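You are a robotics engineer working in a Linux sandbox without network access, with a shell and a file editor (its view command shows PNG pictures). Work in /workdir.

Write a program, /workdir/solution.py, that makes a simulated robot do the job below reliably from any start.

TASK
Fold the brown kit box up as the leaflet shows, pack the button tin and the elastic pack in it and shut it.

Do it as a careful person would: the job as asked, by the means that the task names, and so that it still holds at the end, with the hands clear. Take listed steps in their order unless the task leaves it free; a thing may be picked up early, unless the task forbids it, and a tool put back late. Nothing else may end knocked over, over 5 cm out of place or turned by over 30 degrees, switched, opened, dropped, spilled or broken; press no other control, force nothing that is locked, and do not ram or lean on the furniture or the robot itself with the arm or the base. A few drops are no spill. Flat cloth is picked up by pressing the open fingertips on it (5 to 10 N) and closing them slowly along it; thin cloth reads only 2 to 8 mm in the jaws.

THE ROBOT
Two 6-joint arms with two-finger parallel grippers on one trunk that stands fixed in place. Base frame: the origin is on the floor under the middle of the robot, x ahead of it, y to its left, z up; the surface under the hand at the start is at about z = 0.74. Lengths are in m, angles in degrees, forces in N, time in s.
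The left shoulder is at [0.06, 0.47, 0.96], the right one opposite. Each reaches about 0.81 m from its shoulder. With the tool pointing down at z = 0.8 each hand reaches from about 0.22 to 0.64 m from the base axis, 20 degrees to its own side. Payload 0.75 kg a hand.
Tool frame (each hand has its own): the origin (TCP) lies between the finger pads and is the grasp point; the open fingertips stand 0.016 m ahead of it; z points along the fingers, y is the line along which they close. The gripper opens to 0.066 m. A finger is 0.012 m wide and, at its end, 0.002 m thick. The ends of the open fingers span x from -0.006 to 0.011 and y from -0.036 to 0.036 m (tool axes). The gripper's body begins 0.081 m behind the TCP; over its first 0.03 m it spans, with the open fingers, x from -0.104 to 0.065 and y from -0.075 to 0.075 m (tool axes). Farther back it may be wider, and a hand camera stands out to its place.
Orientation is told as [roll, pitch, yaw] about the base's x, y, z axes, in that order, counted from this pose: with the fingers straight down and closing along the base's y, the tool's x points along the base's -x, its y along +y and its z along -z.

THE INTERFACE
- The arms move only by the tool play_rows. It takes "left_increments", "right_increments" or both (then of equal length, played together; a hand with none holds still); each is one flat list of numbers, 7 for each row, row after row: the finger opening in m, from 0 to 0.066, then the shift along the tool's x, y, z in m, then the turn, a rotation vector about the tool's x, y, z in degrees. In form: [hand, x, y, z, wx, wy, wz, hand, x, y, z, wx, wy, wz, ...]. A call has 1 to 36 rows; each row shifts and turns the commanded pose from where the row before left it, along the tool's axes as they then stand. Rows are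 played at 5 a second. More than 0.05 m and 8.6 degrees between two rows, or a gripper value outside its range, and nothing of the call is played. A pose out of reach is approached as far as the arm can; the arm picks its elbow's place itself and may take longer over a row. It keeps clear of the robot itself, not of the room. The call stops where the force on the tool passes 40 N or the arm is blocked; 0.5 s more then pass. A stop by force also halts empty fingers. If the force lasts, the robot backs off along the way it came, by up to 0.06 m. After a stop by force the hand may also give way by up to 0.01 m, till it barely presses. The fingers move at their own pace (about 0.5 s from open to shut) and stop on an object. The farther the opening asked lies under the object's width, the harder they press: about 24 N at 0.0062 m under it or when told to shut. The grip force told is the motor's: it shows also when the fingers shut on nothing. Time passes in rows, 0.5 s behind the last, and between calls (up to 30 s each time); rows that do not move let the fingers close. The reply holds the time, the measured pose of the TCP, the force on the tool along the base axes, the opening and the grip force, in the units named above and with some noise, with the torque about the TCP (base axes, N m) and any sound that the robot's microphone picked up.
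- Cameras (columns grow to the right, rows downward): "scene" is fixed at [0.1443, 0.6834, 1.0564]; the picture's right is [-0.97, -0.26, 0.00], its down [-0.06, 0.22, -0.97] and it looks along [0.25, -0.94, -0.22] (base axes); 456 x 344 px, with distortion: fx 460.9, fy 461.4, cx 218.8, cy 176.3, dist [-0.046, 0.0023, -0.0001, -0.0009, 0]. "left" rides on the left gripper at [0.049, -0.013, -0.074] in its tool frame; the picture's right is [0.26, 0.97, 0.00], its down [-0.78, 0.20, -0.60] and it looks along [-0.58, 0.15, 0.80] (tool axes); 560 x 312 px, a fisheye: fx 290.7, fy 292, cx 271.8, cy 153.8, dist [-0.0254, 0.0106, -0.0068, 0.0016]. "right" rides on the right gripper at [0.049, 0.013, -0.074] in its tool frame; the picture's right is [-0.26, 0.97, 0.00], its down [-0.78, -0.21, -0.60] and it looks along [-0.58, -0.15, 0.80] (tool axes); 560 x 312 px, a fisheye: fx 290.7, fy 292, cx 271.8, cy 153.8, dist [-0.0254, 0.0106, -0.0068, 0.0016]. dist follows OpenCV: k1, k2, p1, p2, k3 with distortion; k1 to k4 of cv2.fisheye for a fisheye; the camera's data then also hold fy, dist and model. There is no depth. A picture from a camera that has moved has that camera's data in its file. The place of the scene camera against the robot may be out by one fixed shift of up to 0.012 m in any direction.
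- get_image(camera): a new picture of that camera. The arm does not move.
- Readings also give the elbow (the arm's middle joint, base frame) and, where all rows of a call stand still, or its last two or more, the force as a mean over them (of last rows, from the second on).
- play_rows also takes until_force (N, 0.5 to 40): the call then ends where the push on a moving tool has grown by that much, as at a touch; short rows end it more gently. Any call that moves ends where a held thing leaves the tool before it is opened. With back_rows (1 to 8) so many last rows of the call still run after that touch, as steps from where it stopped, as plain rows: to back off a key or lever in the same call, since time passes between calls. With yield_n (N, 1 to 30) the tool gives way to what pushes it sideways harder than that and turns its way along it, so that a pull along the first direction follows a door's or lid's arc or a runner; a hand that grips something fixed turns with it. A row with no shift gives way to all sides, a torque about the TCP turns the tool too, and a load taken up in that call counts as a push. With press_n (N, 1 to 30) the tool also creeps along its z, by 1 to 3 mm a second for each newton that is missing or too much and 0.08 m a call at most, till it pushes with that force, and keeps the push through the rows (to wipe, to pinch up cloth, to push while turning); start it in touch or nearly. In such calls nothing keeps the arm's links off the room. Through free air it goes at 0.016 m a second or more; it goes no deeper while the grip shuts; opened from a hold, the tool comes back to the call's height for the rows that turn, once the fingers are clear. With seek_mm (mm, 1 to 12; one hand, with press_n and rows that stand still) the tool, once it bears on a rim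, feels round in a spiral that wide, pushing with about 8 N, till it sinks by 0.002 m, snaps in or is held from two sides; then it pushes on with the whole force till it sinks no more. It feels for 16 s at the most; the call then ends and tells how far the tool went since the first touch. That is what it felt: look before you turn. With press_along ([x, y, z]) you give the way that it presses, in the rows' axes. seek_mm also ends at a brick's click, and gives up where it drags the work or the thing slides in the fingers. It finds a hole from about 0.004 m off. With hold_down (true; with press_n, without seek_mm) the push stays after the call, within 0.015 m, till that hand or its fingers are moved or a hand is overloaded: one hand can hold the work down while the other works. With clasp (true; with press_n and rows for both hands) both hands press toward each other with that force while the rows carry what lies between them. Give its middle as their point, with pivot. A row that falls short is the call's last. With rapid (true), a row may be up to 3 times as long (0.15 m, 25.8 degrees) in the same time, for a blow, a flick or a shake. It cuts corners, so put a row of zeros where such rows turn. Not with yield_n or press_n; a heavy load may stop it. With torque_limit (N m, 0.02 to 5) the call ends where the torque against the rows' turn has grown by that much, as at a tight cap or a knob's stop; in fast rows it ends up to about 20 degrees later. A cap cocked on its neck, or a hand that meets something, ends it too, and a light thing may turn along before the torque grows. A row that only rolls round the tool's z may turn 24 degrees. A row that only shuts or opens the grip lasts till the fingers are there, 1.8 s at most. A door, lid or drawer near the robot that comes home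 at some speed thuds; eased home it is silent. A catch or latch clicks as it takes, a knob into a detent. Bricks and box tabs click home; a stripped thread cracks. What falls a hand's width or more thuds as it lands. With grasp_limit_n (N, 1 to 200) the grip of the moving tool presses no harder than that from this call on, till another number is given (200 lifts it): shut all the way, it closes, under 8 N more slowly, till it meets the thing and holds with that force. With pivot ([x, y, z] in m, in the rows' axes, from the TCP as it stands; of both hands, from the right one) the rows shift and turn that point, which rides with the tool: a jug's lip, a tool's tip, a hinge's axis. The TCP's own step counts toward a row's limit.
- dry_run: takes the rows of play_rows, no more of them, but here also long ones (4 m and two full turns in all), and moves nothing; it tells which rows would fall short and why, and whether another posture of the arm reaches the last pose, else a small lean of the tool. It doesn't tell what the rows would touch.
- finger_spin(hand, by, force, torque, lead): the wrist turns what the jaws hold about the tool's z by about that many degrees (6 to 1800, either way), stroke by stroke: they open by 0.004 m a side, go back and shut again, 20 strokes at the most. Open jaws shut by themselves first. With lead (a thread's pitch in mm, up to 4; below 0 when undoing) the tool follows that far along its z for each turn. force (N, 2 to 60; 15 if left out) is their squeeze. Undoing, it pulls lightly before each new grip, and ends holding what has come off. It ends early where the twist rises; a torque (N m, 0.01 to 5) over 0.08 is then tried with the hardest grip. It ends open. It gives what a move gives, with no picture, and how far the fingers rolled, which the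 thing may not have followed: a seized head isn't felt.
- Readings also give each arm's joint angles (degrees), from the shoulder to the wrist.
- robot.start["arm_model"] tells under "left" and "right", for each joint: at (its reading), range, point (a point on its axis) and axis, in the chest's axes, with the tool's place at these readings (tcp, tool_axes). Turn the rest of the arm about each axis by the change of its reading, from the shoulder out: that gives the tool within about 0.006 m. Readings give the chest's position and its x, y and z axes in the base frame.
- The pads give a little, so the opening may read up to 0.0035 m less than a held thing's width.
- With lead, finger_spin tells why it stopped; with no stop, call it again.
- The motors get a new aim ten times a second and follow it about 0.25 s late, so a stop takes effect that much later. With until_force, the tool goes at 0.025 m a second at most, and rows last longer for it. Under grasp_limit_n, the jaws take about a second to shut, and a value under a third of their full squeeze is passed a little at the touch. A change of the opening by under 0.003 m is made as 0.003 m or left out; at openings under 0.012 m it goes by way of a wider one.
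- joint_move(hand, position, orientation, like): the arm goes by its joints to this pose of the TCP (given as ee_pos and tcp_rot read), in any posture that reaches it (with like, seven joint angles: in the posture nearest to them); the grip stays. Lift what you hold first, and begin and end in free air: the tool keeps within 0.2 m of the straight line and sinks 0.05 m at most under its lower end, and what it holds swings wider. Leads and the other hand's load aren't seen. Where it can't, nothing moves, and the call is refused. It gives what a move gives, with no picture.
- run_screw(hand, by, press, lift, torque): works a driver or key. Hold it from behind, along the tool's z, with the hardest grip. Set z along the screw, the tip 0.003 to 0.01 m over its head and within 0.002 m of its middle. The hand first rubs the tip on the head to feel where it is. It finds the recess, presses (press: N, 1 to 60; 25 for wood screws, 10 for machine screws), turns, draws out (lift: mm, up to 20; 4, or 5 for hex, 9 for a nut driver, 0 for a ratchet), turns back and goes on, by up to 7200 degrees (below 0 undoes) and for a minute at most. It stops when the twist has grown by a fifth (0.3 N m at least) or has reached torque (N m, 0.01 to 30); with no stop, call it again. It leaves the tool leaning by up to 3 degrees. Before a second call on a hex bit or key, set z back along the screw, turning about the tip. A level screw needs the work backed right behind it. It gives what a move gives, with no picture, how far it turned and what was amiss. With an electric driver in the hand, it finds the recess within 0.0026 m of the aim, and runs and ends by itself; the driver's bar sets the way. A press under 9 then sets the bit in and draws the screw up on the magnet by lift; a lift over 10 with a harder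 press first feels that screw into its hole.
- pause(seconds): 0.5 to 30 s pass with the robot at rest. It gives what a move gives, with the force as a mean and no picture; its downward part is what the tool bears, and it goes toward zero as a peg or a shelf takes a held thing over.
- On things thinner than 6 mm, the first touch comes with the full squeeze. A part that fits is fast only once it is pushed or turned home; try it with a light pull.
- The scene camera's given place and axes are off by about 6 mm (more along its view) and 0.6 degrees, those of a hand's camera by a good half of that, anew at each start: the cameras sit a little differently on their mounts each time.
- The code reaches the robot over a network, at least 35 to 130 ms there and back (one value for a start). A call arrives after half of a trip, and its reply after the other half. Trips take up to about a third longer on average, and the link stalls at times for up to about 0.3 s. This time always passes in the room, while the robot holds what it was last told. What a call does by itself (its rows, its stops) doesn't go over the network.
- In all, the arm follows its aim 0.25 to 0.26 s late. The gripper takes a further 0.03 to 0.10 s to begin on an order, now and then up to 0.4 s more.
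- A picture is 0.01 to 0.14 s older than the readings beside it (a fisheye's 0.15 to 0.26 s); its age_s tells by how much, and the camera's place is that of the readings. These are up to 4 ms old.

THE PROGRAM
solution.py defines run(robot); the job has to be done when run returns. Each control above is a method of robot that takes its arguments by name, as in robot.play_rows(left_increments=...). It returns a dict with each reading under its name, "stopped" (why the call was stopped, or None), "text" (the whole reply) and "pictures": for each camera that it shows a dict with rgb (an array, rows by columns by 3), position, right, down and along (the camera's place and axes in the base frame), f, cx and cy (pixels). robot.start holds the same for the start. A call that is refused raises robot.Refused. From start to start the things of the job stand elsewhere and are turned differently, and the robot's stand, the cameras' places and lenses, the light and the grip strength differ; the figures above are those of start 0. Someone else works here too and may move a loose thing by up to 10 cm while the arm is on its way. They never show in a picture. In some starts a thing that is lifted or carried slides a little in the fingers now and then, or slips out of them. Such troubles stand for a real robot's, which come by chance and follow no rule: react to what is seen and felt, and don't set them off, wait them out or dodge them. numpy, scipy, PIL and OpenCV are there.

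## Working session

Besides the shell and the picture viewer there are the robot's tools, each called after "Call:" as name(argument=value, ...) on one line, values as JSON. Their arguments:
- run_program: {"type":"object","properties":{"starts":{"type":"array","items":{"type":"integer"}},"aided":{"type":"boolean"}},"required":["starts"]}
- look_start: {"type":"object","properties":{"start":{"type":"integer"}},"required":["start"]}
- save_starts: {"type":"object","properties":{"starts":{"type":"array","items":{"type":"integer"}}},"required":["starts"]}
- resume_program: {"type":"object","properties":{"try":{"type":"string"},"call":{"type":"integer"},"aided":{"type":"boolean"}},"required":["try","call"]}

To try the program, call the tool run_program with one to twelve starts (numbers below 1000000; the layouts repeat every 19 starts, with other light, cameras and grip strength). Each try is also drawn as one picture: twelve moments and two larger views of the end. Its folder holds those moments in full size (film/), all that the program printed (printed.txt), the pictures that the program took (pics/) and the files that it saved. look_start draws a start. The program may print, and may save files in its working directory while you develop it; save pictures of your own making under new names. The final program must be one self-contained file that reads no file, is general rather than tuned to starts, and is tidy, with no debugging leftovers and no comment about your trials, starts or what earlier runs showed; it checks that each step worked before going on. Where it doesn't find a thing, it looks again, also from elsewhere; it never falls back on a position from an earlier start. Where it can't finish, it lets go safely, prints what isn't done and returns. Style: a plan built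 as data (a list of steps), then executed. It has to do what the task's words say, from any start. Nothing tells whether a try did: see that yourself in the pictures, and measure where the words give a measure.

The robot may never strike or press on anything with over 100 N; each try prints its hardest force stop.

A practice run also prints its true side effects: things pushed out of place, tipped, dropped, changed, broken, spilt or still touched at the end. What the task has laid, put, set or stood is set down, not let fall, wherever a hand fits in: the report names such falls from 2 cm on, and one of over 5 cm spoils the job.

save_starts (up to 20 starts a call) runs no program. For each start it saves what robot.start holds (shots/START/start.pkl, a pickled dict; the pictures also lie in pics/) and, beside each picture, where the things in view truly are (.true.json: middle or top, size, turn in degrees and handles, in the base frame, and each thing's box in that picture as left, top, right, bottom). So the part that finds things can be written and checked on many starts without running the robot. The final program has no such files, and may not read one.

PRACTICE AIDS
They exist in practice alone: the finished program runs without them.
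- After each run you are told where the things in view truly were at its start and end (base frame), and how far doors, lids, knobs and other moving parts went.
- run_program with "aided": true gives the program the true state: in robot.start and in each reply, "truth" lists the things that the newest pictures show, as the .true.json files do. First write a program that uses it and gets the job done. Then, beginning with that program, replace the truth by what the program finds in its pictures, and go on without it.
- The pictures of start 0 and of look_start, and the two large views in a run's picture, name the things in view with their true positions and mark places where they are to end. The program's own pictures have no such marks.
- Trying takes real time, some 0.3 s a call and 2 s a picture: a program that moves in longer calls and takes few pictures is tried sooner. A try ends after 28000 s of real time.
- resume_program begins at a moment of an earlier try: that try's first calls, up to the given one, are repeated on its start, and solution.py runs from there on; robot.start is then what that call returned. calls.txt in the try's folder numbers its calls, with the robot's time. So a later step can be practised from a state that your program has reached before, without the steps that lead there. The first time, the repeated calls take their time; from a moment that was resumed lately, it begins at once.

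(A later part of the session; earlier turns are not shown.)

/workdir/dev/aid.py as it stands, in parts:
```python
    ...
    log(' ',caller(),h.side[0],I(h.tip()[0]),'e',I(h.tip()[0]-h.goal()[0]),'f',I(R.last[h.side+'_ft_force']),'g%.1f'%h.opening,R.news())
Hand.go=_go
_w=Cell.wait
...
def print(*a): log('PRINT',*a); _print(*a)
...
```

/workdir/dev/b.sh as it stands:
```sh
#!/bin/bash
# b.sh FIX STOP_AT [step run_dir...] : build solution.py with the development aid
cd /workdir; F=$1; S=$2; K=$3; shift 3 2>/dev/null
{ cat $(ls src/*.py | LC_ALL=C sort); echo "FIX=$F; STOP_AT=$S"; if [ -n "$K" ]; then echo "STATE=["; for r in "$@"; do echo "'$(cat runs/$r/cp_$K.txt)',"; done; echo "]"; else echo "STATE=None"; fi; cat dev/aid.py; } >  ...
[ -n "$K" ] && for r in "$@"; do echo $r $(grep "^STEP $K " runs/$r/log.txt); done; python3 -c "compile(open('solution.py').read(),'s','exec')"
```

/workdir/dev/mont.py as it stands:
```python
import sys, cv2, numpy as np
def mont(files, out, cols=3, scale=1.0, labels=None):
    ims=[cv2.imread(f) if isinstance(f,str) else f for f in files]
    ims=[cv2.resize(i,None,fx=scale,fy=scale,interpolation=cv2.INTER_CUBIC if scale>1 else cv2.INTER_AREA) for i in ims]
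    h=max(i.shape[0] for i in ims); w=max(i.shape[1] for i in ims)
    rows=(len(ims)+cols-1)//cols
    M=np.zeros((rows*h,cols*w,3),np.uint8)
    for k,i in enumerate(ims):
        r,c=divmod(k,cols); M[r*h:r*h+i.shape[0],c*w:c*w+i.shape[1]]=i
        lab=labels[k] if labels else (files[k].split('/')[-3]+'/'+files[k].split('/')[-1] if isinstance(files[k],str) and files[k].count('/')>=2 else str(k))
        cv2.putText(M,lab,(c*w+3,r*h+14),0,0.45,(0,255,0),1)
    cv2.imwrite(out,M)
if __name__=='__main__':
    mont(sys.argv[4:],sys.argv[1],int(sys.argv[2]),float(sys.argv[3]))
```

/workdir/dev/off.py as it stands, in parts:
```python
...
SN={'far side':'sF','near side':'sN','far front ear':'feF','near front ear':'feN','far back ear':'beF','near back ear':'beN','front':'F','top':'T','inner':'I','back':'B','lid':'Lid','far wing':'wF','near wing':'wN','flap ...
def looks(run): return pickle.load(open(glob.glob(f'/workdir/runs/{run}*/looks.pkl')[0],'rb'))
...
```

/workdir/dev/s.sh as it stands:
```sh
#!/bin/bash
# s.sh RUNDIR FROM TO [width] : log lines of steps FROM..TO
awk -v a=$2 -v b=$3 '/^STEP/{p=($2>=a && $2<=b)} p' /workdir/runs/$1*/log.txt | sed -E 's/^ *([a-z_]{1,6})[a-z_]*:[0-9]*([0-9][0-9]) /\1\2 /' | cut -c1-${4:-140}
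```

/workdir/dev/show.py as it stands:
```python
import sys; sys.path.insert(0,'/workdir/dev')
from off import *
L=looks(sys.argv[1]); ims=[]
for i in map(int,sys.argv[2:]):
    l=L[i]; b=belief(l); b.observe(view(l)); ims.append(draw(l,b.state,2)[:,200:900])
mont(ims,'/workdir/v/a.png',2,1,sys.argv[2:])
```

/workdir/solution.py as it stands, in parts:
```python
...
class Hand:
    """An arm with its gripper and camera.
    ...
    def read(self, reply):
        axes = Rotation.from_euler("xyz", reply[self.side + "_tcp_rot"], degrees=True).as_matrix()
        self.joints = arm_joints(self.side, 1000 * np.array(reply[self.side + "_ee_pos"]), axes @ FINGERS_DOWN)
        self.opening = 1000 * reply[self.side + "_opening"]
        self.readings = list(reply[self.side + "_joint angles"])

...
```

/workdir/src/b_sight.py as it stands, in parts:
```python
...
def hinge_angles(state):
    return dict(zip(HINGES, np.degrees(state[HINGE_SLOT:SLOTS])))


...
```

Call:
run_program(starts=[0,9,10,14,15,17], aided=true)

```text
start 0: the program ran to its end; ended at 834 s after 593 calls; force stops 3, the hardest at 40 N; side effects: none; picture: runs/082_start0/film.png
truly, at the start (base frame, m): brown kit box middle [0.327, -0.231, 0.741], turned 178.0 degrees; button tin middle [0.308, 0.124, 0.755], turned -98.0 degrees; brown kit box inside top [0.327, -0.232, 0.743], turned 178.0 degrees; elastic pack middle [0.39, 0.106, 0.755], turned -107.0 degrees; brown kit box left side middle [0.448, -0.234, 0.741], turned to 0.0 degrees (shut 90.0, open 0.0); brown kit box back wall middle [0.324, -0.342, 0.741], turned to -0.0 degrees (shut 90.0, open 0.0); brown kit box front wall middle [0.33, -0.12, 0.741], turned to -0.0 degrees (shut 90.0, open 0.0); brown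 kit box left back ear middle [0.445, -0.345, 0.741], turned to 0.0 degrees (shut 90.0, open 0.0); brown kit box left front ear middle [0.451, -0.122, 0.741], turned to -0.0 degrees (shut 90.0, open 0.0); notions tray middle [0.349, 0.115, 0.746], turned -102.0 degrees; brown kit box wall top middle [0.331, -0.092, 0.741], turned to -0.0 degrees (shut 90.0, open 0.0); brown kit box right side middle [0.206, -0.227, 0.741], turned to 0.0 degrees (shut 90.0, open 0.0); brown kit box inner wall middle [0.332, -0.064, 0.741], turned to -0.0 degrees (shut 90.0, open 0.0); brown kit box right back ear middle [0.203, -0.338, 0.741], turned to 0.0 degrees (shut 90.0, open 0.0); brown kit box right front ear middle [0.21, -0.115, 0.741], turned to -0.0 degrees (shut 90.0, open 0.0); brown kit box lid middle [0.321, -0.448, 0.741], turned to 0.0 degrees (shut 90.0, open 0.0)
truly, at the end (base frame, m): brown kit box middle [0.359, -0.121, 0.741], turned -179.0 degrees; button tin middle [0.401, -0.101, 0.753], turned 94.0 degrees; brown kit box inside top [0.359, -0.122, 0.743], turned -179.0 degrees; elastic pack middle [0.317, -0.105, 0.753], turned 90.0 degrees; brown kit box lid flap middle [0.361, -0.306, 0.928], turned to 84.6 degrees (shut 90.0, open 0.0); brown kit box lid middle [0.361, -0.283, 0.846], turned to 18.6 degrees (shut 90.0, open 0.0); brown kit box right lid wing middle [0.265, -0.27, 0.858], turned to 78.3 degrees (shut 90.0, open 0.0); brown kit box left lid wing middle [0.454, -0.267, 0.858], turned to 87.3 degrees (shut 90.0, open 0.0); notions tray middle [0.349, 0.115, 0.746], turned -102.0 degrees; brown kit box wall top middle [0.357, -0.037, 0.79], turned to 91.5 degrees (shut 90.0, open 0.0); brown kit box front wall middle [0.357, -0.034, 0.766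], turned to 89.4 degrees (shut 90.0, open 0.0); brown kit box inner wall middle [0.358, -0.041, 0.766], turned to 87.7 degrees (shut 90.0, open 0.0); brown kit box back wall middle [0.36, -0.225, 0.758], turned to 42.4 degrees (shut 90.0, open 0.0); brown kit box right back ear middle [0.291, -0.205, 0.766], turned to 90.4 degrees (shut 90.0, open 0.0); brown kit box left back ear middle [0.429, -0.204, 0.766], turned to 87.2 degrees (shut 90.0, open 0.0); brown kit box right side middle [0.262, -0.122, 0.766], turned to 89.5 degrees (shut 90.0, open 0.0)
truly, parts that move: brown kit box left side turns from 90 (shut) to 0 (open) degrees: 0 at the start, 0 to 147.8 on the way, 89.6 at the end; brown kit box back wall turns from 90 (shut) to 0 (open) degrees: -0 at the start, -1.7 to 91.4 on the way, 42.4 at the end; brown kit box front wall turns from 90 (shut) to 0 (open) degrees: -0 at the start, -0 to 90.5 on the way, 89.4 at the end; brown kit box left back ear turns from 90 (shut) to 0 (open) degrees: 0 at the start, -32.4 to 150.4 on the way, 87.2 at the end; brown kit box left front ear turns from 90 (shut) to 0 (open) degrees: -0 at the start, -32.4 to 145.6 on the way, 89.6 at the end; brown kit box wall top turns from 90 (shut) to 0 (open) degrees: -0 at the start, -0 to 99.5 on the way, 91.5 at the end; brown kit box right side turns from 90 (shut) to 0 (open) degrees: 0 at the start, 0 to 153 on the way, 89.5 at the end; brown kit box inner wall turns from 90 (shut) to 0 (open) degrees: -0 at the start, -0 to 109.1 on the way, 87.7 at the end
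shut the lid: the right hand is held up: stopped in row 8 (right hand): the force on the tool passed its limit at 40 N (the readings are from after the stop); the commanded pose is now the measured one
shut the lid: the front wall is not between the fingers
shut the lid: the box is not to be made out
Not done: shut the lid

start 9: the program ran to its end; ended at 765 s after 552 calls; force stops 0; side effects: none; picture: runs/082_start9/film.png
truly, at the start (base frame, m): brown kit box middle [0.407, -0.173, 0.741], turned 179.0 degrees; button tin middle [0.495, 0.214, 0.755], turned 105.0 degrees; brown kit box inside top [0.407, -0.174, 0.743], turned 179.0 degrees; elastic pack middle [0.412, 0.198, 0.755], turned 96.0 degrees; brown kit box right side middle [0.286, -0.17, 0.741], turned to 0.0 degrees (shut 90.0, open 0.0); brown kit box front wall middle [0.409, -0.061, 0.741], turned to -0.0 degrees (shut 90.0, open 0.0); brown kit box back wall middle [0.405, -0.284, 0.741], turned to -0.0 degrees (shut 90.0, open 0.0); brown kit box wall top middle [0.41, -0.034, 0.741], turned to -0.0 degrees (shut 90.0, open 0.0); brown kit box right front ear middle [0.288, -0.058, 0.741], turned to -0.0 degrees (shut 90.0, open 0.0); brown kit box left side middle [0.528, -0.175, 0.741], turned to 0.0 degrees (shut 90.0, open 0.0); brown kit box right back ear middle [0.284, -0.281, 0.741], turned to 0.0 degrees (shut 90.0, open 0.0); brown kit box inner wall middle [0.41, -0.006, 0.741], turned to -0.0 degrees (shut 90.0, open 0.0); brown kit box left front ear middle [0.53, -0.063, 0.741], turned to -0.0 degrees (shut 90.0, open 0.0); brown kit box left back ear middle [0.526, -0.286, 0.741], turned to 0.0 degrees (shut 90.0, open 0.0); notions tray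 middle [0.453, 0.206, 0.746], turned 101.0 degrees; brown kit box lid middle [0.402, -0.39, 0.741], turned to 0.0 degrees (shut 90.0, open 0.0)
truly, at the end (base frame, m): brown kit box wall top middle [0.339, -0.033, 0.791], turned to 90.3 degrees (shut 90.0, open 0.0); brown kit box front wall middle [0.339, -0.029, 0.766], turned to 89.4 degrees (shut 90.0, open 0.0); brown kit box inner wall middle [0.339, -0.036, 0.766], turned to 88.9 degrees (shut 90.0, open 0.0); brown kit box back wall middle [0.344, -0.203, 0.766], turned to 89.6 degrees (shut 90.0, open 0.0); notions tray middle [0.453, 0.206, 0.746], turned 101.0 degrees; brown kit box lid middle [0.341, -0.121, 0.787], turned to 92.8 degrees (shut 90.0, open 0.0); brown kit box right lid wing middle [0.249, -0.122, 0.768], turned to 87.9 degrees (shut 90.0, open 0.0); brown kit box right side middle [0.245, -0.119, 0.766], turned to 90.2 degrees (shut 90.0, open 0.0); brown kit box left side middle [0.438, -0.113, 0.766], turned to 89.5 degrees (shut 90.0, open 0.0)
truly, parts that move: brown kit box right side turns from 90 (shut) to 0 (open) degrees: 0 at the start, 0 to 153.7 on the way, 90.2 at the end; brown kit box front wall turns from 90 (shut) to 0 (open) degrees: -0 at the start, -0 to 90.5 on the way, 89.4 at the end; brown kit box back wall turns from 90 (shut) to 0 (open) degrees: -0 at the start, -1.7 to 90.5 on the way, 89.6 at the end; brown kit box wall top turns from 90 (shut) to 0 (open) degrees: -0 at the start, -0 to 100.1 on the way, 90.3 at the end; brown kit box right front ear turns from 90 (shut) to 0 (open) degrees: -0 at the start, -53.1 to 151.3 on the way, 89.6 at the end; brown kit box left side turns from 90 (shut) to 0 (open) degrees: 0 at the start, 0 to 151.9 on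 the way, 89.5 at the end; brown kit box right back ear turns from 90 (shut) to 0 (open) degrees: 0 at the start, -55.4 to 153.2 on the way, 89.6 at the end; brown kit box inner wall turns from 90 (shut) to 0 (open) degrees: -0 at the start, -0 to 109.4 on the way, 88.9 at the end
The box is folded, packed and shut.

start 10: the program ran to its end; ended at 758 s after 548 calls; force stops 0; side effects: none; picture: runs/082_start10/film.png
truly, at the start (base frame, m): brown kit box middle [0.407, -0.047, 0.741], turned 153.0 degrees; button tin middle [0.415, 0.329, 0.755], turned 71.0 degrees; brown kit box inside top [0.406, -0.049, 0.743], turned 153.0 degrees; elastic pack middle [0.338, 0.361, 0.755], turned 62.0 degrees; brown kit box right side middle [0.299, 0.008, 0.741], turned to 0.0 degrees (shut 90.0, open 0.0); brown kit box right back ear middle [0.248, -0.091, 0.741], turned to 0.0 degrees (shut 90.0, open 0.0); notions tray middle [0.377, 0.345, 0.746], turned 67.0 degrees; brown kit box right front ear middle [0.35, 0.108, 0.741], turned to -0.0 degrees (shut 90.0, open 0.0); brown kit box back wall middle [0.356, -0.146, 0.741], turned to -0.0 degrees (shut 90.0, open 0.0); brown kit box right lid wing middle [0.207, -0.193, 0.741], turned to 0.0 degrees (shut 90.0, open 0.0); brown kit box inner wall middle [0.483, 0.101, 0.741], turned to -0.0 degrees (shut 90.0, open 0.0); brown kit box wall top middle [0.47, 0.076, 0.741], turned to -0.0 degrees (shut 90.0, open 0.0); brown kit box front wall middle [0.457, 0.052, 0.741], turned to -0.0 degrees (shut 90.0, open 0.0); brown kit box lid middle [0.307, -0.241, 0.741], turned to 0.0 degrees (shut 90.0, open 0.0); brown kit box left side middle [0.514, -0.103, 0.741], turned to 0.0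 degrees (shut 90.0, open 0.0); brown kit box left back ear middle [0.464, -0.201, 0.741], turned to 0.0 degrees (shut 90.0, open 0.0)
truly, at the end (base frame, m): brown kit box wall top middle [0.339, -0.032, 0.79], turned to 91.7 degrees (shut 90.0, open 0.0); brown kit box front wall middle [0.339, -0.029, 0.766], turned to 89.4 degrees (shut 90.0, open 0.0); brown kit box lid flap middle [0.339, -0.041, 0.772], turned to 87.6 degrees (shut 90.0, open 0.0); brown kit box back wall middle [0.346, -0.204, 0.766], turned to 87.3 degrees (shut 90.0, open 0.0); brown kit box lid middle [0.342, -0.123, 0.791], turned to 91.9 degrees (shut 90.0, open 0.0); brown kit box right lid wing middle [0.25, -0.123, 0.773], turned to 88.2 degrees (shut 90.0, open 0.0); brown kit box right side middle [0.246, -0.12, 0.766], turned to 90.1 degrees (shut 90.0, open 0.0); brown kit box left side middle [0.439, -0.112, 0.766], turned to 89.6 degrees (shut 90.0, open 0.0); notions tray middle [0.376, 0.345, 0.746], turned 67.0 degrees; kit box leaflet middle [0.722, -0.031, 0.873], turned -73.0 degrees
truly, parts that move: brown kit box right side turns from 90 (shut) to 0 (open) degrees: 0 at the start, 0 to 152.3 on the way, 90.1 at the end; brown kit box right back ear turns from 90 (shut) to 0 (open) degrees: 0 at the start, -50.7 to 155.4 on the way, 89.4 at the end; brown kit box right front ear turns from 90 (shut) to 0 (open) degrees: -0 at the start, -47.6 to 148.1 on the way, 89.6 at the end; brown kit box back wall turns from 90 (shut) to 0 (open) degrees: -0 at the start, -1.7 to 90.5 on the way, 87.3 at the end; brown kit box right lid wing turns from 90 (shut) to 0 (open) degrees: 0 at the start, 0 to 148.2 on the way, 88.2 at the end; brown kit box inner wall turns from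 90 (shut) to 0 (open) degrees: -0 at the start, -0 to 109.7 on the way, 87.5 at the end; brown kit box wall top turns from 90 (shut) to 0 (open) degrees: -0 at the start, -0 to 101.2 on the way, 91.7 at the end; brown kit box front wall turns from 90 (shut) to 0 (open) degrees: -0 at the start, -0 to 90.5 on the way, 89.4 at the end
The box is folded, packed and shut.

start 14: the program ran to its end; ended at 822 s after 609 calls; force stops 1, the hardest at 40 N; side effects: none; picture: runs/082_start14/film.png
truly, at the start (base frame, m): brown kit box middle [0.346, -0.139, 0.741], turned -179.0 degrees; button tin middle [0.355, 0.258, 0.755], turned 171.0 degrees; brown kit box inside top [0.346, -0.141, 0.743], turned -179.0 degrees; elastic pack middle [0.336, 0.176, 0.755], turned 162.0 degrees; notions tray middle [0.346, 0.217, 0.746], turned 167.0 degrees; brown kit box right side middle [0.225, -0.142, 0.741], turned to -0.0 degrees (shut 90.0, open 0.0); brown kit box inner wall middle [0.342, 0.027, 0.741], turned to -0.0 degrees (shut 90.0, open 0.0); brown kit box back wall middle [0.349, -0.251, 0.741], turned to -0.0 degrees (shut 90.0, open 0.0); brown kit box front wall middle [0.344, -0.028, 0.741], turned to -0.0 degrees (shut 90.0, open 0.0); brown kit box right back ear middle [0.228, -0.253, 0.741], turned to 0.0 degrees (shut 90.0, open 0.0); brown kit box wall top middle [0.343, 0.0, 0.741], turned to -0.0 degrees (shut 90.0, open 0.0); brown kit box left side middle [0.467, -0.137, 0.741], turned to 0.0 degrees (shut 90.0, open 0.0); brown kit box right front ear middle [0.223, -0.03, 0.741], turned to -0.0 degrees (shut 90.0, open 0.0); brown kit box left back ear middle [0.47, -0.247, 0.741], turned to 0.0 degrees (shut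 90.0, open 0.0); brown kit box left front ear middle [0.465, -0.024, 0.741], turned to -0.0 degrees (shut 90.0, open 0.0); brown kit box lid middle [0.351, -0.357, 0.741], turned to 0.0 degrees (shut 90.0, open 0.0)
truly, at the end (base frame, m): brown kit box middle [0.343, -0.085, 0.741], turned -170.0 degrees; button tin middle [0.379, -0.066, 0.753], turned -81.0 degrees; brown kit box inside top [0.344, -0.087, 0.743], turned -170.0 degrees; elastic pack middle [0.303, -0.079, 0.753], turned -80.0 degrees; brown kit box lid flap middle [0.358, -0.173, 0.943], turned to 82.1 degrees (shut 90.0, open 0.0); brown kit box lid middle [0.362, -0.197, 0.86], turned to 44.1 degrees (shut 90.0, open 0.0); brown kit box right lid wing middle [0.268, -0.194, 0.862], turned to 87.5 degrees (shut 90.0, open 0.0); brown kit box left lid wing middle [0.451, -0.163, 0.862], turned to 85.7 degrees (shut 90.0, open 0.0); brown kit box wall top middle [0.33, -0.003, 0.79], turned to 92.3 degrees (shut 90.0, open 0.0); notions tray middle [0.345, 0.217, 0.746], turned 167.0 degrees; brown kit box front wall middle [0.329, 0.0, 0.766], turned to 89.4 degrees (shut 90.0, open 0.0); brown kit box back wall middle [0.361, -0.186, 0.76], turned to 49.3 degrees (shut 90.0, open 0.0); brown kit box left side middle [0.439, -0.069, 0.766], turned to 89.7 degrees (shut 90.0, open 0.0); brown kit box right side middle [0.248, -0.101, 0.766], turned to 90.2 degrees (shut 90.0, open 0.0)
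truly, parts that move: brown kit box right side turns from 90 (shut) to 0 (open) degrees: -0 at the start, -0 to 152.6 on the way, 90.2 at the end; brown kit box inner wall turns from 90 (shut) to 0 (open) degrees: -0 at the start, -0 to 109.2 on the way, 86.8 at the end; brown kit box back wall turns from 90 (shut) to 0 (open) degrees: -0 at the start, -1.8 to 91.3 on the way, 49.3 at the end; brown kit box front wall turns from 90 (shut) to 0 (open) degrees: -0 at the start, -0 to 90.5 on the way, 89.4 at the end; brown kit box right back ear turns from 90 (shut) to 0 (open) degrees: 0 at the start, -51.6 to 155 on the way, 89.2 at the end; brown kit box wall top turns from 90 (shut) to 0 (open) degrees: -0 at the start, -0 to 101.8 on the way, 92.3 at the end; brown kit box left side turns from 90 (shut) to 0 (open) degrees: 0 at the start, -0.1 to 146.7 on the way, 89.7 at the end; brown kit box right front ear turns from 90 (shut) to 0 (open) degrees: -0 at the start, -49.2 to 151 on the way, 89.6 at the end
shut the lid: the lid is not down
shut the lid: the box is not to be made out
shut the lid: the box is not to be made out
Not done: shut the lid

start 15: the program ran to its end; ended at 825 s after 627 calls; force stops 3, the hardest at 41 N; side effects: none; picture: runs/082_start15/film.png
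truly, at the start (base frame, m): brown kit box middle [0.329, -0.136, 0.741], turned 159.0 degrees; button tin middle [0.353, 0.207, 0.755], turned -3.0 degrees; brown kit box inside top [0.328, -0.137, 0.743], turned 159.0 degrees; elastic pack middle [0.363, 0.29, 0.755], turned -12.0 degrees; brown kit box front wall middle [0.369, -0.032, 0.741], turned to -0.0 degrees (shut 90.0, open 0.0); brown kit box wall top middle [0.38, -0.006, 0.741], turned to -0.0 degrees (shut 90.0, open 0.0); brown kit box inner wall middle [0.39, 0.019, 0.741], turned to -0.0 degrees (shut 90.0, open 0.0); brown kit box right side middle [0.216, -0.092, 0.741], turned to 0.0 degrees (shut 90.0, open 0.0); brown kit box right front ear middle [0.257, 0.013, 0.741], turned to -0.0 degrees (shut 90.0, open 0.0); brown kit box left side middle [0.442, -0.18, 0.741], turned to 0.0 degrees (shut 90.0, open 0.0); brown kit box left front ear middle [0.483, -0.075, 0.741], turned to -0.0 degrees (shut 90.0, open 0.0); brown kit box back wall middle [0.289, -0.239, 0.741], turned to -0.0 degrees (shut 90.0, open 0.0); brown kit box right back ear middle [0.176, -0.195, 0.741], turned to 0.0 degrees (shut 90.0, open 0.0); brown kit box left back ear middle [0.401, -0.283, 0.741], turned to 0.0 degrees (shut 90.0, open 0.0); kit box leaflet middle [0.647, -0.111, 0.873], turned -86.0 degrees; brown kit box lid middle [0.25, -0.338, 0.741], turned to 0.0 degrees (shut 90.0, open 0.0)
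truly, at the end (base frame, m): brown kit box middle [0.363, -0.11, 0.741], turned -177.0 degrees; button tin middle [0.401, -0.101, 0.753], turned 92.0 degrees; brown kit box inside top [0.363, -0.111, 0.743], turned -177.0 degrees; elastic pack middle [0.325, -0.112, 0.753], turned 93.0 degrees; brown kit box lid flap middle [0.372, -0.293, 0.929], turned to 84.8 degrees (shut 90.0, open 0.0); brown kit box lid middle [0.371, -0.271, 0.846], turned to 18.8 degrees (shut 90.0, open 0.0); brown kit box right lid wing middle [0.275, -0.261, 0.858], turned to 78.7 degrees (shut 90.0, open 0.0); brown kit box left lid wing middle [0.463, -0.252, 0.858], turned to 87.4 degrees (shut 90.0, open 0.0); brown kit box wall top middle [0.359, -0.026, 0.79], turned to 90.9 degrees (shut 90.0, open 0.0); brown kit box front wall middle [0.359, -0.023, 0.766], turned to 89.4 degrees (shut 90.0, open 0.0); brown kit box inner wall middle [0.359, -0.03, 0.766], turned to 88.3 degrees (shut 90.0, open 0.0); brown kit box back wall middle [0.368, -0.214, 0.758], turned to 42.7 degrees (shut 90.0, open 0.0); notions tray middle [0.358, 0.248, 0.746], turned -7.0 degrees; brown kit box right back ear middle [0.298, -0.196, 0.766], turned to 90.0 degrees (shut 90.0, open 0.0); brown kit box left back ear middle [0.436, -0.191, 0.766], turned to 86.9 degrees (shut 90.0, open 0.0); brown kit box right side middle [0.267, -0.114, 0.766], turned to 89.5 degrees (shut 90.0, open 0.0)
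truly, parts that move: brown kit box front wall turns from 90 (shut) to 0 (open) degrees: -0 at the start, -0 to 90.5 on the way, 89.4 at the end; brown kit box wall top turns from 90 (shut) to 0 (open) degrees: -0 at the start, -0 to 103.6 on the way, 90.9 at the end; brown kit box inner wall turns from 90 (shut) to 0 (open) degrees: -0 at the start, -0 to 111.1 on the way, 88.3 at the end; brown kit box right side turns from 90 (shut) to 0 (open) degrees: 0 at the start, 0 to 153 on the way, 89.5 at the end; brown kit box right front ear turns from 90 (shut) to 0 (open) degrees: -0 at the start, -49.1 to 147.5 on the way, 89.6 at the end; brown kit box left side turns from 90 (shut) to 0 (open) degrees: 0 at the start, 0 to 150.8 on the way, 89.6 at the end; brown kit box left front ear turns from 90 (shut) to 0 (open) degrees: -0 at the start, -44.3 to 146.1 on the way, 89.6 at the end; brown kit box back wall turns from 90 (shut) to 0 (open) degrees: -0 at the start, -1.8 to 91.4 on the way, 42.7 at the end
lift the far side: the side still lies flat
shut the lid: the right hand is held up: stopped in row 8 (right hand): the force on the tool passed its limit at 40 N (the readings are from after the stop); the commanded pose is now the measured one
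shut the lid: the front wall is not between the fingers
shut the lid: the box is not to be made out
Not done: shut the lid

start 17: the program ran to its end; ended at 850 s after 615 calls; force stops 2, the hardest at 40 N; side effects: none; picture: runs/082_start17/film.png
truly, at the start (base frame, m): brown kit box middle [0.358, -0.217, 0.741], turned -171.0 degrees; button tin middle [0.419, 0.142, 0.755], turned 48.0 degrees; brown kit box inside top [0.358, -0.219, 0.743], turned -171.0 degrees; elastic pack middle [0.361, 0.202, 0.755], turned 39.0 degrees; notions tray middle [0.39, 0.172, 0.746], turned 44.0 degrees; brown kit box inner wall middle [0.333, -0.052, 0.741], turned to -0.0 degrees (shut 90.0, open 0.0); brown kit box wall top middle [0.337, -0.08, 0.741], turned to -0.0 degrees (shut 90.0, open 0.0); brown kit box front wall middle [0.341, -0.107, 0.741], turned to -0.0 degrees (shut 90.0, open 0.0); brown kit box back wall middle [0.374, -0.327, 0.741], turned to -0.0 degrees (shut 90.0, open 0.0); brown kit box left front ear middle [0.461, -0.088, 0.741], turned to -0.0 degrees (shut 90.0, open 0.0); brown kit box right side middle [0.238, -0.235, 0.741], turned to 0.0 degrees (shut 90.0, open 0.0); brown kit box right back ear middle [0.255, -0.345, 0.741], turned to 0.0 degrees (shut 90.0, open 0.0); brown kit box left side middle [0.478, -0.199, 0.741], turned to 0.0 degrees (shut 90.0, open 0.0); brown kit box right front ear middle [0.222, -0.124, 0.741], turned to -0.0 degrees (shut 90.0, open 0.0); brown kit box left back ear middle [0.494, -0.309, 0.741], turned to 0.0 degrees (shut 90.0, open 0.0); brown kit box lid middle [0.39, -0.432, 0.741], turned to 0.0 degrees (shut 90.0, open 0.0)
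truly, at the end (base frame, m): brown kit box middle [0.348, -0.084, 0.741], turned -172.0 degrees; button tin middle [0.386, -0.067, 0.753], turned -81.0 degrees; brown kit box inside top [0.348, -0.085, 0.743], turned -172.0 degrees; elastic pack middle [0.31, -0.079, 0.753], turned -83.0 degrees; brown kit box lid middle [0.363, -0.186, 0.86], turned to 48.7 degrees (shut 90.0, open 0.0); brown kit box lid flap middle [0.359, -0.154, 0.948], turned to 56.9 degrees (shut 90.0, open 0.0); brown kit box right lid wing middle [0.268, -0.181, 0.86], turned to 84.9 degrees (shut 90.0, open 0.0); brown kit box wall top middle [0.336, -0.001, 0.791], turned to 90.2 degrees (shut 90.0, open 0.0); brown kit box left lid wing middle [0.453, -0.153, 0.86], turned to 86.6 degrees (shut 90.0, open 0.0); notions tray middle [0.39, 0.172, 0.746], turned 44.0 degrees; brown kit box front wall middle [0.335, 0.002, 0.766], turned to 89.4 degrees (shut 90.0, open 0.0); brown kit box back wall middle [0.363, -0.185, 0.761], turned to 50.9 degrees (shut 90.0, open 0.0); brown kit box right back ear middle [0.292, -0.177, 0.766], turned to 88.0 degrees (shut 90.0, open 0.0); brown kit box left back ear middle [0.429, -0.156, 0.766], turned to 88.3 degrees (shut 90.0, open 0.0); brown kit box left side middle [0.444, -0.069, 0.766], turned to 89.3 degrees (shut 90.0, open 0.0); brown kit box right side middle [0.253, -0.098, 0.766], turned to 90.0 degrees (shut 90.0, open 0.0)
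truly, parts that move: brown kit box inner wall turns from 90 (shut) to 0 (open) degrees: -0 at the start, -0 to 109.4 on the way, 89 at the end; brown kit box wall top turns from 90 (shut) to 0 (open) degrees: -0 at the start, -0 to 99.6 on the way, 90.2 at the end; brown kit box front wall turns from 90 (shut) to 0 (open) degrees: -0 at the start, -0 to 90.5 on the way, 89.4 at the end; brown kit box back wall turns from 90 (shut) to 0 (open) degrees: -0 at the start, -2.4 to 91.4 on the way, 50.9 at the end; brown kit box left front ear turns from 90 (shut) to 0 (open) degrees: -0 at the start, -23.8 to 146.5 on the way, 89.6 at the end; brown kit box right side turns from 90 (shut) to 0 (open) degrees: 0 at the start, 0 to 152.4 on the way, 90 at the end; brown kit box right back ear turns from 90 (shut) to 0 (open) degrees: 0 at the start, -51 to 150.8 on the way, 88 at the end; brown kit box left side turns from 90 (shut) to 0 (open) degrees: 0 at the start, -0.6 to 144.7 on the way, 89.3 at the end
shut the lid: the lid is not down
shut the lid: the box is not to be made out
shut the lid: the box is not to be made out
Not done: shut the lid
```

```bash
cd /workdir; for s in 0 14 9; do echo == $s; dev/s.sh 082_start$s 22 22 125 | sed '/PRINT/q' | tail -n +5 | cut -c4-; done
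```

```text
== 0
k_a89 r [-1 -329 251] e [-1 1 1] f [2 1 2] g66.0
K 33 r ok 254 304 err [0.2 -3.7 -0.6] Fl 82/85~1
t_l22 r [-1 -322 142] e [-1 1 -1] f [0 -1 3] g66.0
t_l23 r [0 -258 54] e [0 1 -1] f [3 -3 3] g66.0
t_l24 r [1 -75 216] e [1 0 -2] f [-5 -4 0] g66.0 B=83 Lid=8
t_l25 r [1 -58 114] e [1 -1 -2] f [0 -1 5] g0.0 B=90 beF=90 T=93 Lid=23
t_l27 l [-10 87 15] e [-1 1 0] f [-3 9 -3] g8.4 box 338 -113 1
t_l29 l [-8 83 20] e [2 4 -5] f [5 -8 -6] g20.7 box 340 -113 1 Lid=21 but[378 -101 753 91 0]
t_l30 l [-10 81 38] e [0 0 0] f [1 3 -6] g24.0 box 339 -116 1 Lid=23
t_l31 r [12 -39 99] e [12 -9 6] f [-6 -16 11] g0.0 box 346 -112 5 beF=99 beN=100 Lid=41 wN=81 but[383 -97 753 95 0] ela[30
t_l33 r [24 -34 100] e [24 -18 11] f [-10 -27 22] g0.0 box 355 -108 8 beF=112 beN=112 but[391 -91 753 98 0] ela[313 -99 75
P stopped in row 4 (right hand): the force on the tool passed its limit
T stops so far: 1, the hardest at 40 N
T stopped in row 4 (right hand): the force on the tool passed its limit at 40 N (the readings are from after the stop); th
t_l33 r [38 -30 99] e [38 -26 13] f [-3 -25 21] g0.0 box 366 -103 13 wN=79 but[400 -82 753 103 0] ela[323 -96 753 103 0]
P stopped in row 4 (right hand): the force on the tool passed its limit
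T stops so far: 2, the hardest at 40 N
P stopped in row 8 (right hand): the force on the tool passed its limit
T stops so far: 3, the hardest at 40 N
T stopped in row 8 (right hand): the force on the tool passed its limit at 40 N (the readings are from after the stop); th
NT shut the lid: the right hand is held up: stopped in row 8 (right hand): the force on the tool passed its limit at 40 N 
== 14
k_a89 r [-2 -330 251] e [-2 0 1] f [1 1 0] g65.7
K 31 r ok 271 283 err [3.2 0. -0.1] I 90/87~0 T 90/94~0
t_l22 r [-2 -322 144] e [-2 1 -1] f [1 -1 3] g65.7
t_l23 r [-1 -258 56] e [-1 1 0] f [2 -2 3] g65.7
t_l24 r [2 -75 217] e [2 0 -1] f [-5 -4 2] g66.0 B=83 Lid=8
t_l25 r [2 -58 115] e [2 -2 -1] f [0 -1 3] g0.0 B=90 T=95 Lid=23
t_l27 l [-10 87 13] e [-1 1 0] f [1 -1 -3] g8.4 box 341 -113 0
t_l29 l [-9 83 20] e [1 4 -5] f [7 -12 -6] g20.1 box 343 -112 1 Lid=21
t_l30 l [-9 80 39] e [1 0 1] f [0 2 -7] g24.6 box 343 -115 1 Lid=23
t_l31 r [4 -32 92] e [4 -2 -2] f [-4 -5 1] g0.0 Lid=52 wF=88
t_l33 r [4 -19 89] e [4 -2 0] f [-7 -10 4] g0.0 Lid=60 ela[304 -106 753 -88 0]
t_l33 r [7 -7 87] e [7 -4 1] f [-6 -8 4] g0.0 box 347 -114 3 Lid=65 Fl=98 but[384 -100 753 -88 0] ela[307 -105 753 -87 0]
t_l33 r [9 6 88] e [9 -3 7] f [-6 -12 11] g0.0 box 350 -112 4 Lid=67 Fl=101 but[387 -97 753 -87 0] ela[310 -103 753 -85 0]
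t_l33 r [15 10 87] e [15 -5 12] f [-7 -17 18] g0.0 box 355 -108 5 beF=98 but[392 -93 753 -86 0] ela[315 -100 753 -85 0]
t_l33 r [19 16 86] e [19 -6 17] f [-8 -20 22] g0.0 box 360 -103 5 beF=109 but[397 -88 753 -86 0] ela[320 -95 753 -84 0]
t_l33 r [22 19 85] e [22 -4 24] f [-9 -23 29] g0.0 box 363 -101 6 but[399 -85 753 -85 0]
P stopped in row 5 (left hand): the force on the tool passed its limit a
T stops so far: 1, the hardest at 40 N
T stopped in row 5 (left hand): the force on the tool passed its limit at 40 N (the readings are from after the stop); the
t_l34 l [-11 170 109] e [-1 -2 -7] f [6 -8 -5] g20.4 box 349 -75 9 T=93 beF=90 Fl=85 but[385 -56 753 -82 0] ela[308 -69 75
t_l35 r [7 30 71] e [7 6 19] f [0 2 23] g0.0 B=86 Lid=80 Fl=82
t_l36 r [1 15 81] e [1 -4 -1] f [3 3 -5] g0.0 box 344 -83 10 Lid=72 but[379 -64 753 -81 0] ela[303 -77 753 -80 0]
k_f95 l [-25 208 167] e [0 -2 -3] f [-6 10 0] g66.0
K 32 l ok 207 227 err [1.4 -1.3 -1.1] Fl 90/82~0 T 90/93~0 I 90/86~0
NT shut the lid: the lid is not down
== 9
k_a89 r [1 -329 249] e [1 1 -1] f [-5 1 -2] g65.7
K 31 r ok 242 264 err [-2. -5.6 -0.5] Fl 82/85~1
t_l22 r [0 -322 141] e [0 1 -1] f [0 0 3] g65.7
t_l23 r [-1 -259 53] e [-1 0 -1] f [3 -2 3] g65.7
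t_l24 r [1 -75 217] e [1 0 -1] f [-6 -4 2] g66.0 B=83 Lid=9
t_l25 r [1 -59 114] e [1 -3 -2] f [1 0 3] g0.0 B=90 beF=90 Lid=21
t_l27 l [-12 88 11] e [-1 1 0] f [4 -9 -3] g8.3 ela[299 -104 753 -91 0]
t_l29 l [-9 83 19] e [1 4 -6] f [7 -10 -7] g23.4 box 341 -109 0 Lid=19
t_l30 l [-8 81 39] e [2 1 1] f [-3 6 0] g23.4 box 341 -115 0 Lid=23 but[378 -107 753 90 0] ela[301 -110 753 -91 0]
t_l31 r [4 -31 94] e [4 -2 0] f [-5 -7 2] g0.0 Lid=52 wN=88
t_l33 r [4 -19 89] e [4 -2 0] f [-5 -6 2] g0.0 Lid=60
t_l33 r [5 -7 86] e [5 -3 0] f [-5 -9 4] g0.0 T=91 Lid=66 Fl=98
t_l33 r [7 5 83] e [7 -4 2] f [-5 -10 4] g0.0 box 344 -114 2 Lid=70 Fl=105 but[381 -106 753 92 0] ela[304 -111 753 -89 0]
t_l33 r [7 11 78] e [7 -4 3] f [-4 -10 6] g0.0 Lid=74 Fl=109
t_l33 r [5 20 72] e [5 -2 3] f [-3 -7 4] g0.0 Lid=79 Fl=114
t_l33 r [5 22 68] e [5 -1 6] f [-7 -11 9] g0.0 Lid=81
t_l34 l [-11 172 115] e [-1 0 -1] f [7 -7 -5] g20.1 Lid=84 Fl=95
t_l35 r [-1 20 47] e [-1 -3 -4] f [1 2 8] g0.0 Lid=93 Fl=88
t_l36 r [-3 15 77] e [-3 -4 -5] f [1 2 -4] g0.0 box 341 -116 2 but[378 -108 753 92 0] ela[301 -113 753 -89 0]
k_f95 l [-26 211 170] e [-1 1 0] f [-5 8 0] g66.0
K 32 l ok 241 301 err [-3.5 -2.7 -0.5] Lid 86/93~1 Fl 90/87~0
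mbda>:1623 r [-3 17 79] e [-1 -1 -1] f [3 2 0] g0.0
mbda>:1624 r [-4 -1 108] e [-1 0 -1] f [7 6 -4] g13.9
mbda>:1625 r [-2 -1 119] e [1 0 -1] f [0 0 -5] g13.9
mbda>:1626 r [0 -261 200] e [0 -1 0] f [1 1 -4] g13.9
mbda>:1623 l [-19 211 171] e [0 0 0] f [1 -1 -3] g66.0
mbda>:1624 l [-20 211 205] e [-1 0 -1] f [2 -1 -5] g66.0
mbda>:1626 l [0 229 199] e [0 -1 -1] f [6 -10 0] g66.0
NT The box is folded, packed and shut.
```

```bash
cd /workdir && for s in 0 9 10 14 15 17; do echo $s $(awk '/^STEP/{k=$2} k>=16&&k<=19{for(i=1;i<=NF;i++) if($i ~ /^(wN|wF|Fl)=/) printf "%s ",$i; if(/^LOOK/) printf "| "}' runs/082_start$s/log.txt); done; dev/s.sh 082_start17 22 22 125 | sed '/PRINT/q' | tail -n +12 | cut -c4- | head -9
python3 - <<'E'
p='/workdir/dev/aid.py'; s=open(p).read()
s=s.replace("Hand.go=_go","""    if SNAP and SNAP(h,R):
        R.k=getattr(R,'k',0)+1 if 'k' in R.__dict__ else 1
        for cam in ('scene','left'): cv2.imwrite('snap%d_%s.png'%(R.k,cam),R.get_image(camera=cam)['pictures'][cam]['rgb'][...,::-1])
SNAP=None
Hand.go=_go""")
open(p,'w').write(s)
E
dev/b.sh 0 99 22 082_start14; echo "SNAP=lambda h,R: h.side=='right' and R.ang.get('lid',0)>55 and R.__dict__.get('k',0)<4" >> solution.py
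```

```text
0 wN=100 wN=140 Fl=-11 wN=84 Fl=-1 | wF=103 wF=146 Fl=-21 wF=88 Fl=-9 | Fl=-11 Fl=124 Fl=142 Fl=85 | |
9 wN=102 wN=144 Fl=-17 wN=86 Fl=-6 | wF=104 Fl=-21 wF=146 Fl=-9 wF=87 | Fl=-12 Fl=124 Fl=142 Fl=85 | |
10 wN=103 wN=147 Fl=-23 wN=88 Fl=-11 | wF=104 wF=146 Fl=-21 wF=87 Fl=-11 | Fl=125 Fl=142 Fl=85 | |
14 wN=104 wN=146 Fl=-23 wN=88 Fl=-10 | wF=104 wF=144 Fl=-20 wF=86 Fl=-10 | Fl=-13 Fl=124 Fl=142 Fl=85 | |
15 wN=100 wN=141 Fl=-11 wN=84 Fl=-1 | wF=103 wF=146 Fl=-22 wF=88 Fl=-9 | Fl=125 Fl=142 Fl=85 | |
17 wN=103 wN=142 Fl=-15 wN=85 Fl=-5 | wF=103 Fl=-19 wF=145 Fl=-8 wF=87 | Fl=-11 Fl=123 Fl=141 Fl=85 | |
t_l29 l [-8 83 20] e [2 4 -5] f [7 -11 -5] g20.9 box 345 -115 0 but[385 -104 753 -89 0]
t_l30 l [-11 79 39] e [-1 -1 1] f [-2 6 0] g24.4 box 343 -121 1 Lid=23 but[382 -109 753 -88 0] ela[306 -112 753 -90 0]
t_l31 r [4 -30 96] e [4 -1 2] f [-5 -6 2] g0.0 box 346 -122 3 Lid=51 wN=88 but[385 -108 753 -86 0]
t_l33 r [4 -21 89] e [4 -4 0] f [-5 -9 5] g0.0 Lid=60
t_l33 r [7 -9 87] e [7 -5 2] f [-4 -9 6] g0.0 box 348 -122 4 Lid=65 Fl=98 ela[310 -114 753 -87 0]
t_l33 r [11 -1 85] e [11 -10 4] f [-6 -15 10] g0.0 box 351 -119 5 beF=93 Lid=67 Fl=101 but[390 -105 753 -84 0] ela[313 -11
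t_l33 r [18 4 84] e [18 -11 8] f [-8 -19 15] g0.0 box 357 -115 6 beF=104 but[395 -99 753 -83 0] ela[319 -109 753 -85 0]
t_l33 r [21 9 82] e [21 -13 13] f [-7 -22 20] g0.0 box 360 -111 7 beF=111 Lid=68 Fl=103 but[398 -96 753 -82 0] ela[322 -10
t_l33 r [23 13 80] e [23 -10 19] f [-10 -24 24] g0.0 box 363 -108 8 but[401 -92 753 -82 0] ela[325 -103 753 -84 0]
082_start14 STEP 22 shut the lid call 488 t 683
```

Call:
resume_program(try="082_start14", call=488, aided=true)

```text
start 14: the program ran to its end; ended at 758 s after 71 calls; force stops 0; side effects: none; picture: runs/083_start14/film.png
truly, at the start (base frame, m): brown kit box middle [0.346, -0.139, 0.741], turned -179.0 degrees; button tin middle [0.355, 0.258, 0.755], turned 171.0 degrees; brown kit box inside top [0.346, -0.141, 0.743], turned -179.0 degrees; elastic pack middle [0.336, 0.176, 0.755], turned 162.0 degrees; notions tray middle [0.346, 0.217, 0.746], turned 167.0 degrees; brown kit box right side middle [0.225, -0.142, 0.741], turned to -0.0 degrees (shut 90.0, open 0.0); brown kit box inner wall middle [0.342, 0.027, 0.741], turned to -0.0 degrees (shut 90.0, open 0.0); brown kit box back wall middle [0.349, -0.251, 0.741], turned to -0.0 degrees (shut 90.0, open 0.0); brown kit box front wall middle [0.344, -0.028, 0.741], turned to -0.0 degrees (shut 90.0, open 0.0); brown kit box right back ear middle [0.228, -0.253, 0.741], turned to 0.0 degrees (shut 90.0, open 0.0); brown kit box wall top middle [0.343, 0.0, 0.741], turned to -0.0 degrees (shut 90.0, open 0.0); brown kit box left side middle [0.467, -0.137, 0.741], turned to 0.0 degrees (shut 90.0, open 0.0); brown kit box right front ear middle [0.223, -0.03, 0.741], turned to -0.0 degrees (shut 90.0, open 0.0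); brown kit box left back ear middle [0.47, -0.247, 0.741], turned to 0.0 degrees (shut 90.0, open 0.0); brown kit box left front ear middle [0.465, -0.024, 0.741], turned to -0.0 degrees (shut 90.0, open 0.0); brown kit box lid middle [0.351, -0.357, 0.741], turned to 0.0 degrees (shut 90.0, open 0.0)
truly, at the end (base frame, m): brown kit box wall top middle [0.342, -0.032, 0.79], turned to 93.2 degrees (shut 90.0, open 0.0); brown kit box front wall middle [0.342, -0.028, 0.766], turned to 89.4 degrees (shut 90.0, open 0.0); notions tray middle [0.345, 0.217, 0.746], turned 167.0 degrees; brown kit box inner wall middle [0.343, -0.036, 0.766], turned to 86.0 degrees (shut 90.0, open 0.0); brown kit box lid flap middle [0.343, -0.04, 0.765], turned to 85.4 degrees (shut 90.0, open 0.0); brown kit box back wall middle [0.355, -0.202, 0.766], turned to 87.5 degrees (shut 90.0, open 0.0); brown kit box lid middle [0.349, -0.122, 0.788], turned to 94.3 degrees (shut 90.0, open 0.0); brown kit box right side middle [0.252, -0.122, 0.766], turned to 90.3 degrees (shut 90.0, open 0.0); brown kit box left side middle [0.445, -0.108, 0.766], turned to 89.8 degrees (shut 90.0, open 0.0); kit box leaflet middle [0.734, -0.05, 0.873], turned -101.0 degrees
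truly, parts that move: brown kit box right side turns from 90 (shut) to 0 (open) degrees: -0 at the start, -0 to 152.6 on the way, 90.3 at the end; brown kit box inner wall turns from 90 (shut) to 0 (open) degrees: -0 at the start, -0 to 109.2 on the way, 86 at the end; brown kit box back wall turns from 90 (shut) to 0 (open) degrees: -0 at the start, -1.8 to 90.6 on the way, 87.5 at the end; brown kit box front wall turns from 90 (shut) to 0 (open) degrees: -0 at the start, -0 to 90.5 on the way, 89.4 at the end; brown kit box right back ear turns from 90 (shut) to 0 (open) degrees: 0 at the start, -51.6 to 155 on the way, 89.6 at the end; brown kit box wall top turns from 90 (shut) to 0 (open) degrees: -0 at the start, -0 to 101.8 on the way, 93.2 at the end; brown kit box left side turns from 90 (shut) to 0 (open) degrees: 0 at the start, -0.1 to 146.7 on the way, 89.8 at the end; brown kit box right front ear turns from 90 (shut) to 0 (open) degrees: -0 at the start, -49.2 to 151 on the way, 89.6 at the end
The box is folded, packed and shut.
```

```bash
cd /workdir && dev/s.sh 083 22 22 110 | grep "_l3" | cut -c4- | head -8; python3 - <<'E'
import sys,cv2,glob; sys.path.insert(0,'dev')
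from mont import mont
d=glob.glob('runs/083*')[0]
mont([cv2.imread(f'{d}/snap{k}_left.png') for k in (2,3)]+[cv2.resize(cv2.imread(f'{d}/snap{k}_scene.png')[130:286,60:340],None,fx=2,fy=2,interpolation=cv2.INTER_CUBIC) for k in (2,3)],'v/a.png',2,1,list('2323'))
E
```

```text
t_l30 l [-9 80 38] e [1 0 0] f [-1 5 -7] g24.6 box 343 -114 1 Lid=23
t_l31 r [3 -31 91] e [3 -2 -2] f [-3 -5 0] g0.0 Lid=53 wF=88 ela[304 -104 753 -88 0]
t_l33 r [3 -18 89] e [3 -1 0] f [-4 -5 4] g0.0 box 344 -120 2 Lid=62 but[381 -106 753 -89 0] ela[305 -109 7
t_l33 r [6 -7 86] e [6 -3 1] f [-6 -9 4] g0.0 box 346 -118 2 Lid=66 Fl=99
t_l33 r [10 4 83] e [10 -5 2] f [-4 -10 5] g0.0 box 351 -115 4 beF=91 Lid=70 Fl=107 but[388 -101 753 -87 0]
t_l33 r [7 14 78] e [7 -1 2] f [-5 -8 4] g0.0 box 350 -117 3 T=93 Lid=75 Fl=112
t_l33 r [7 19 71] e [7 -2 2] f [-4 -9 6] g0.0 Lid=79 Fl=116
t_l33 r [8 21 68] e [8 -2 7] f [-6 -12 11] g0.0
```

View /workdir/v/a.png

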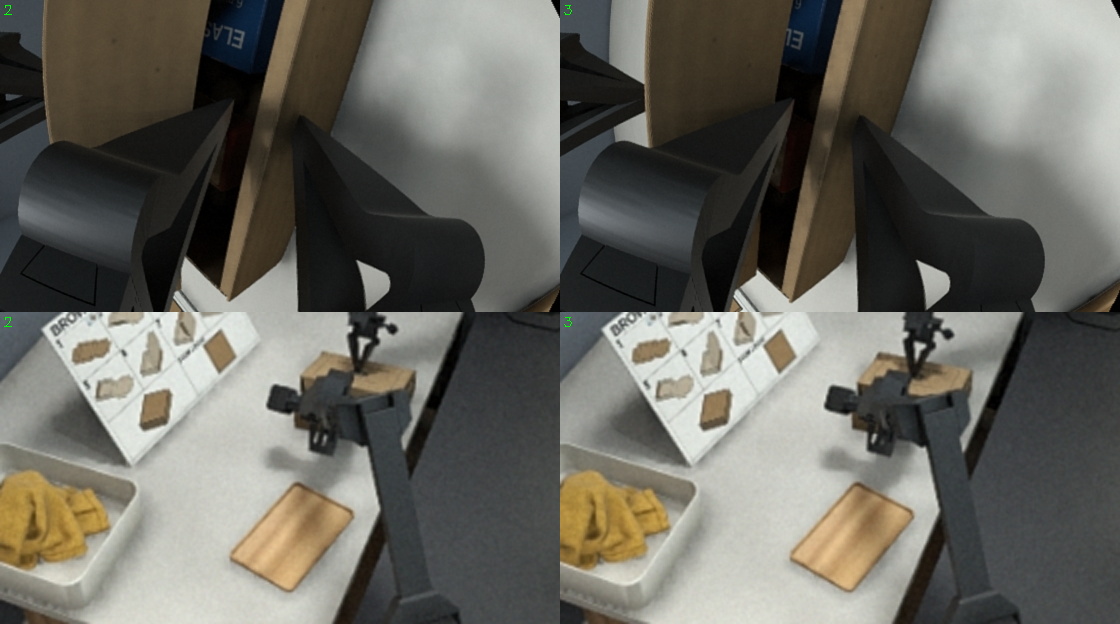

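```bash
cd /workdir; python3 - <<'E'
import sys; sys.path.insert(0,'dev')
from off import *
for r in ['082_start%d'%k for k in (0,9,10,14,15,17)]+['077_start11','075_start13','083']:
    o=[]
    for i,l in enumerate(looks(r)):
        if 'thing' in l: continue
        A=hinge_angles(l['after'])
        for st,k in ((16,'near wing'),(17,'far wing'),(18,'flap')):
            if l['step']==st and k in l['now']: o.append('%s %.1f/%.1f'%(SN[k],A[k],l['now'][k]))
        if l['step']==22 and l['side']=='left': o.append('#%d B %.0f/%.0f Lid %.0f/%.0f'%(i,A['back'],l['ang']['back'],A['lid'],l['ang']['lid']))
    print(r,*o)
E
python3 dev/show.py 082_start9 32 && cp v/a.png v/b.png && python3 dev/show.py 082_start14 32 && python3 -c "
import cv2,numpy as np; cv2.imwrite('v/a.png',np.hstack([cv2.imread('v/b.png')[:,:700],cv2.imread('v/a.png')[:,:700]]))"
```

```text
082_start0 Fl 82.2/85.1
082_start9 Fl 82.1/85.0 #32 B 91/90 Lid 86/93
082_start10 Fl 82.6/85.4 #32 B 89/87 Lid 90/92
082_start14 wN 86.3/87.5 wF 84.9/85.8 Fl 82.4/85.0 #32 B 87/86 Lid 70/71
082_start15 Fl 82.5/85.2
082_start17 Fl 83.0/84.9 #32 B 87/85 Lid 72/73
077_start11 Fl 83.7/85.2 #35 B 89/87 Lid 88/92
075_start13 Fl 85.5/84.9 #36 B 89/87 Lid 90/91
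083 #1 B 89/88 Lid 90/94
```

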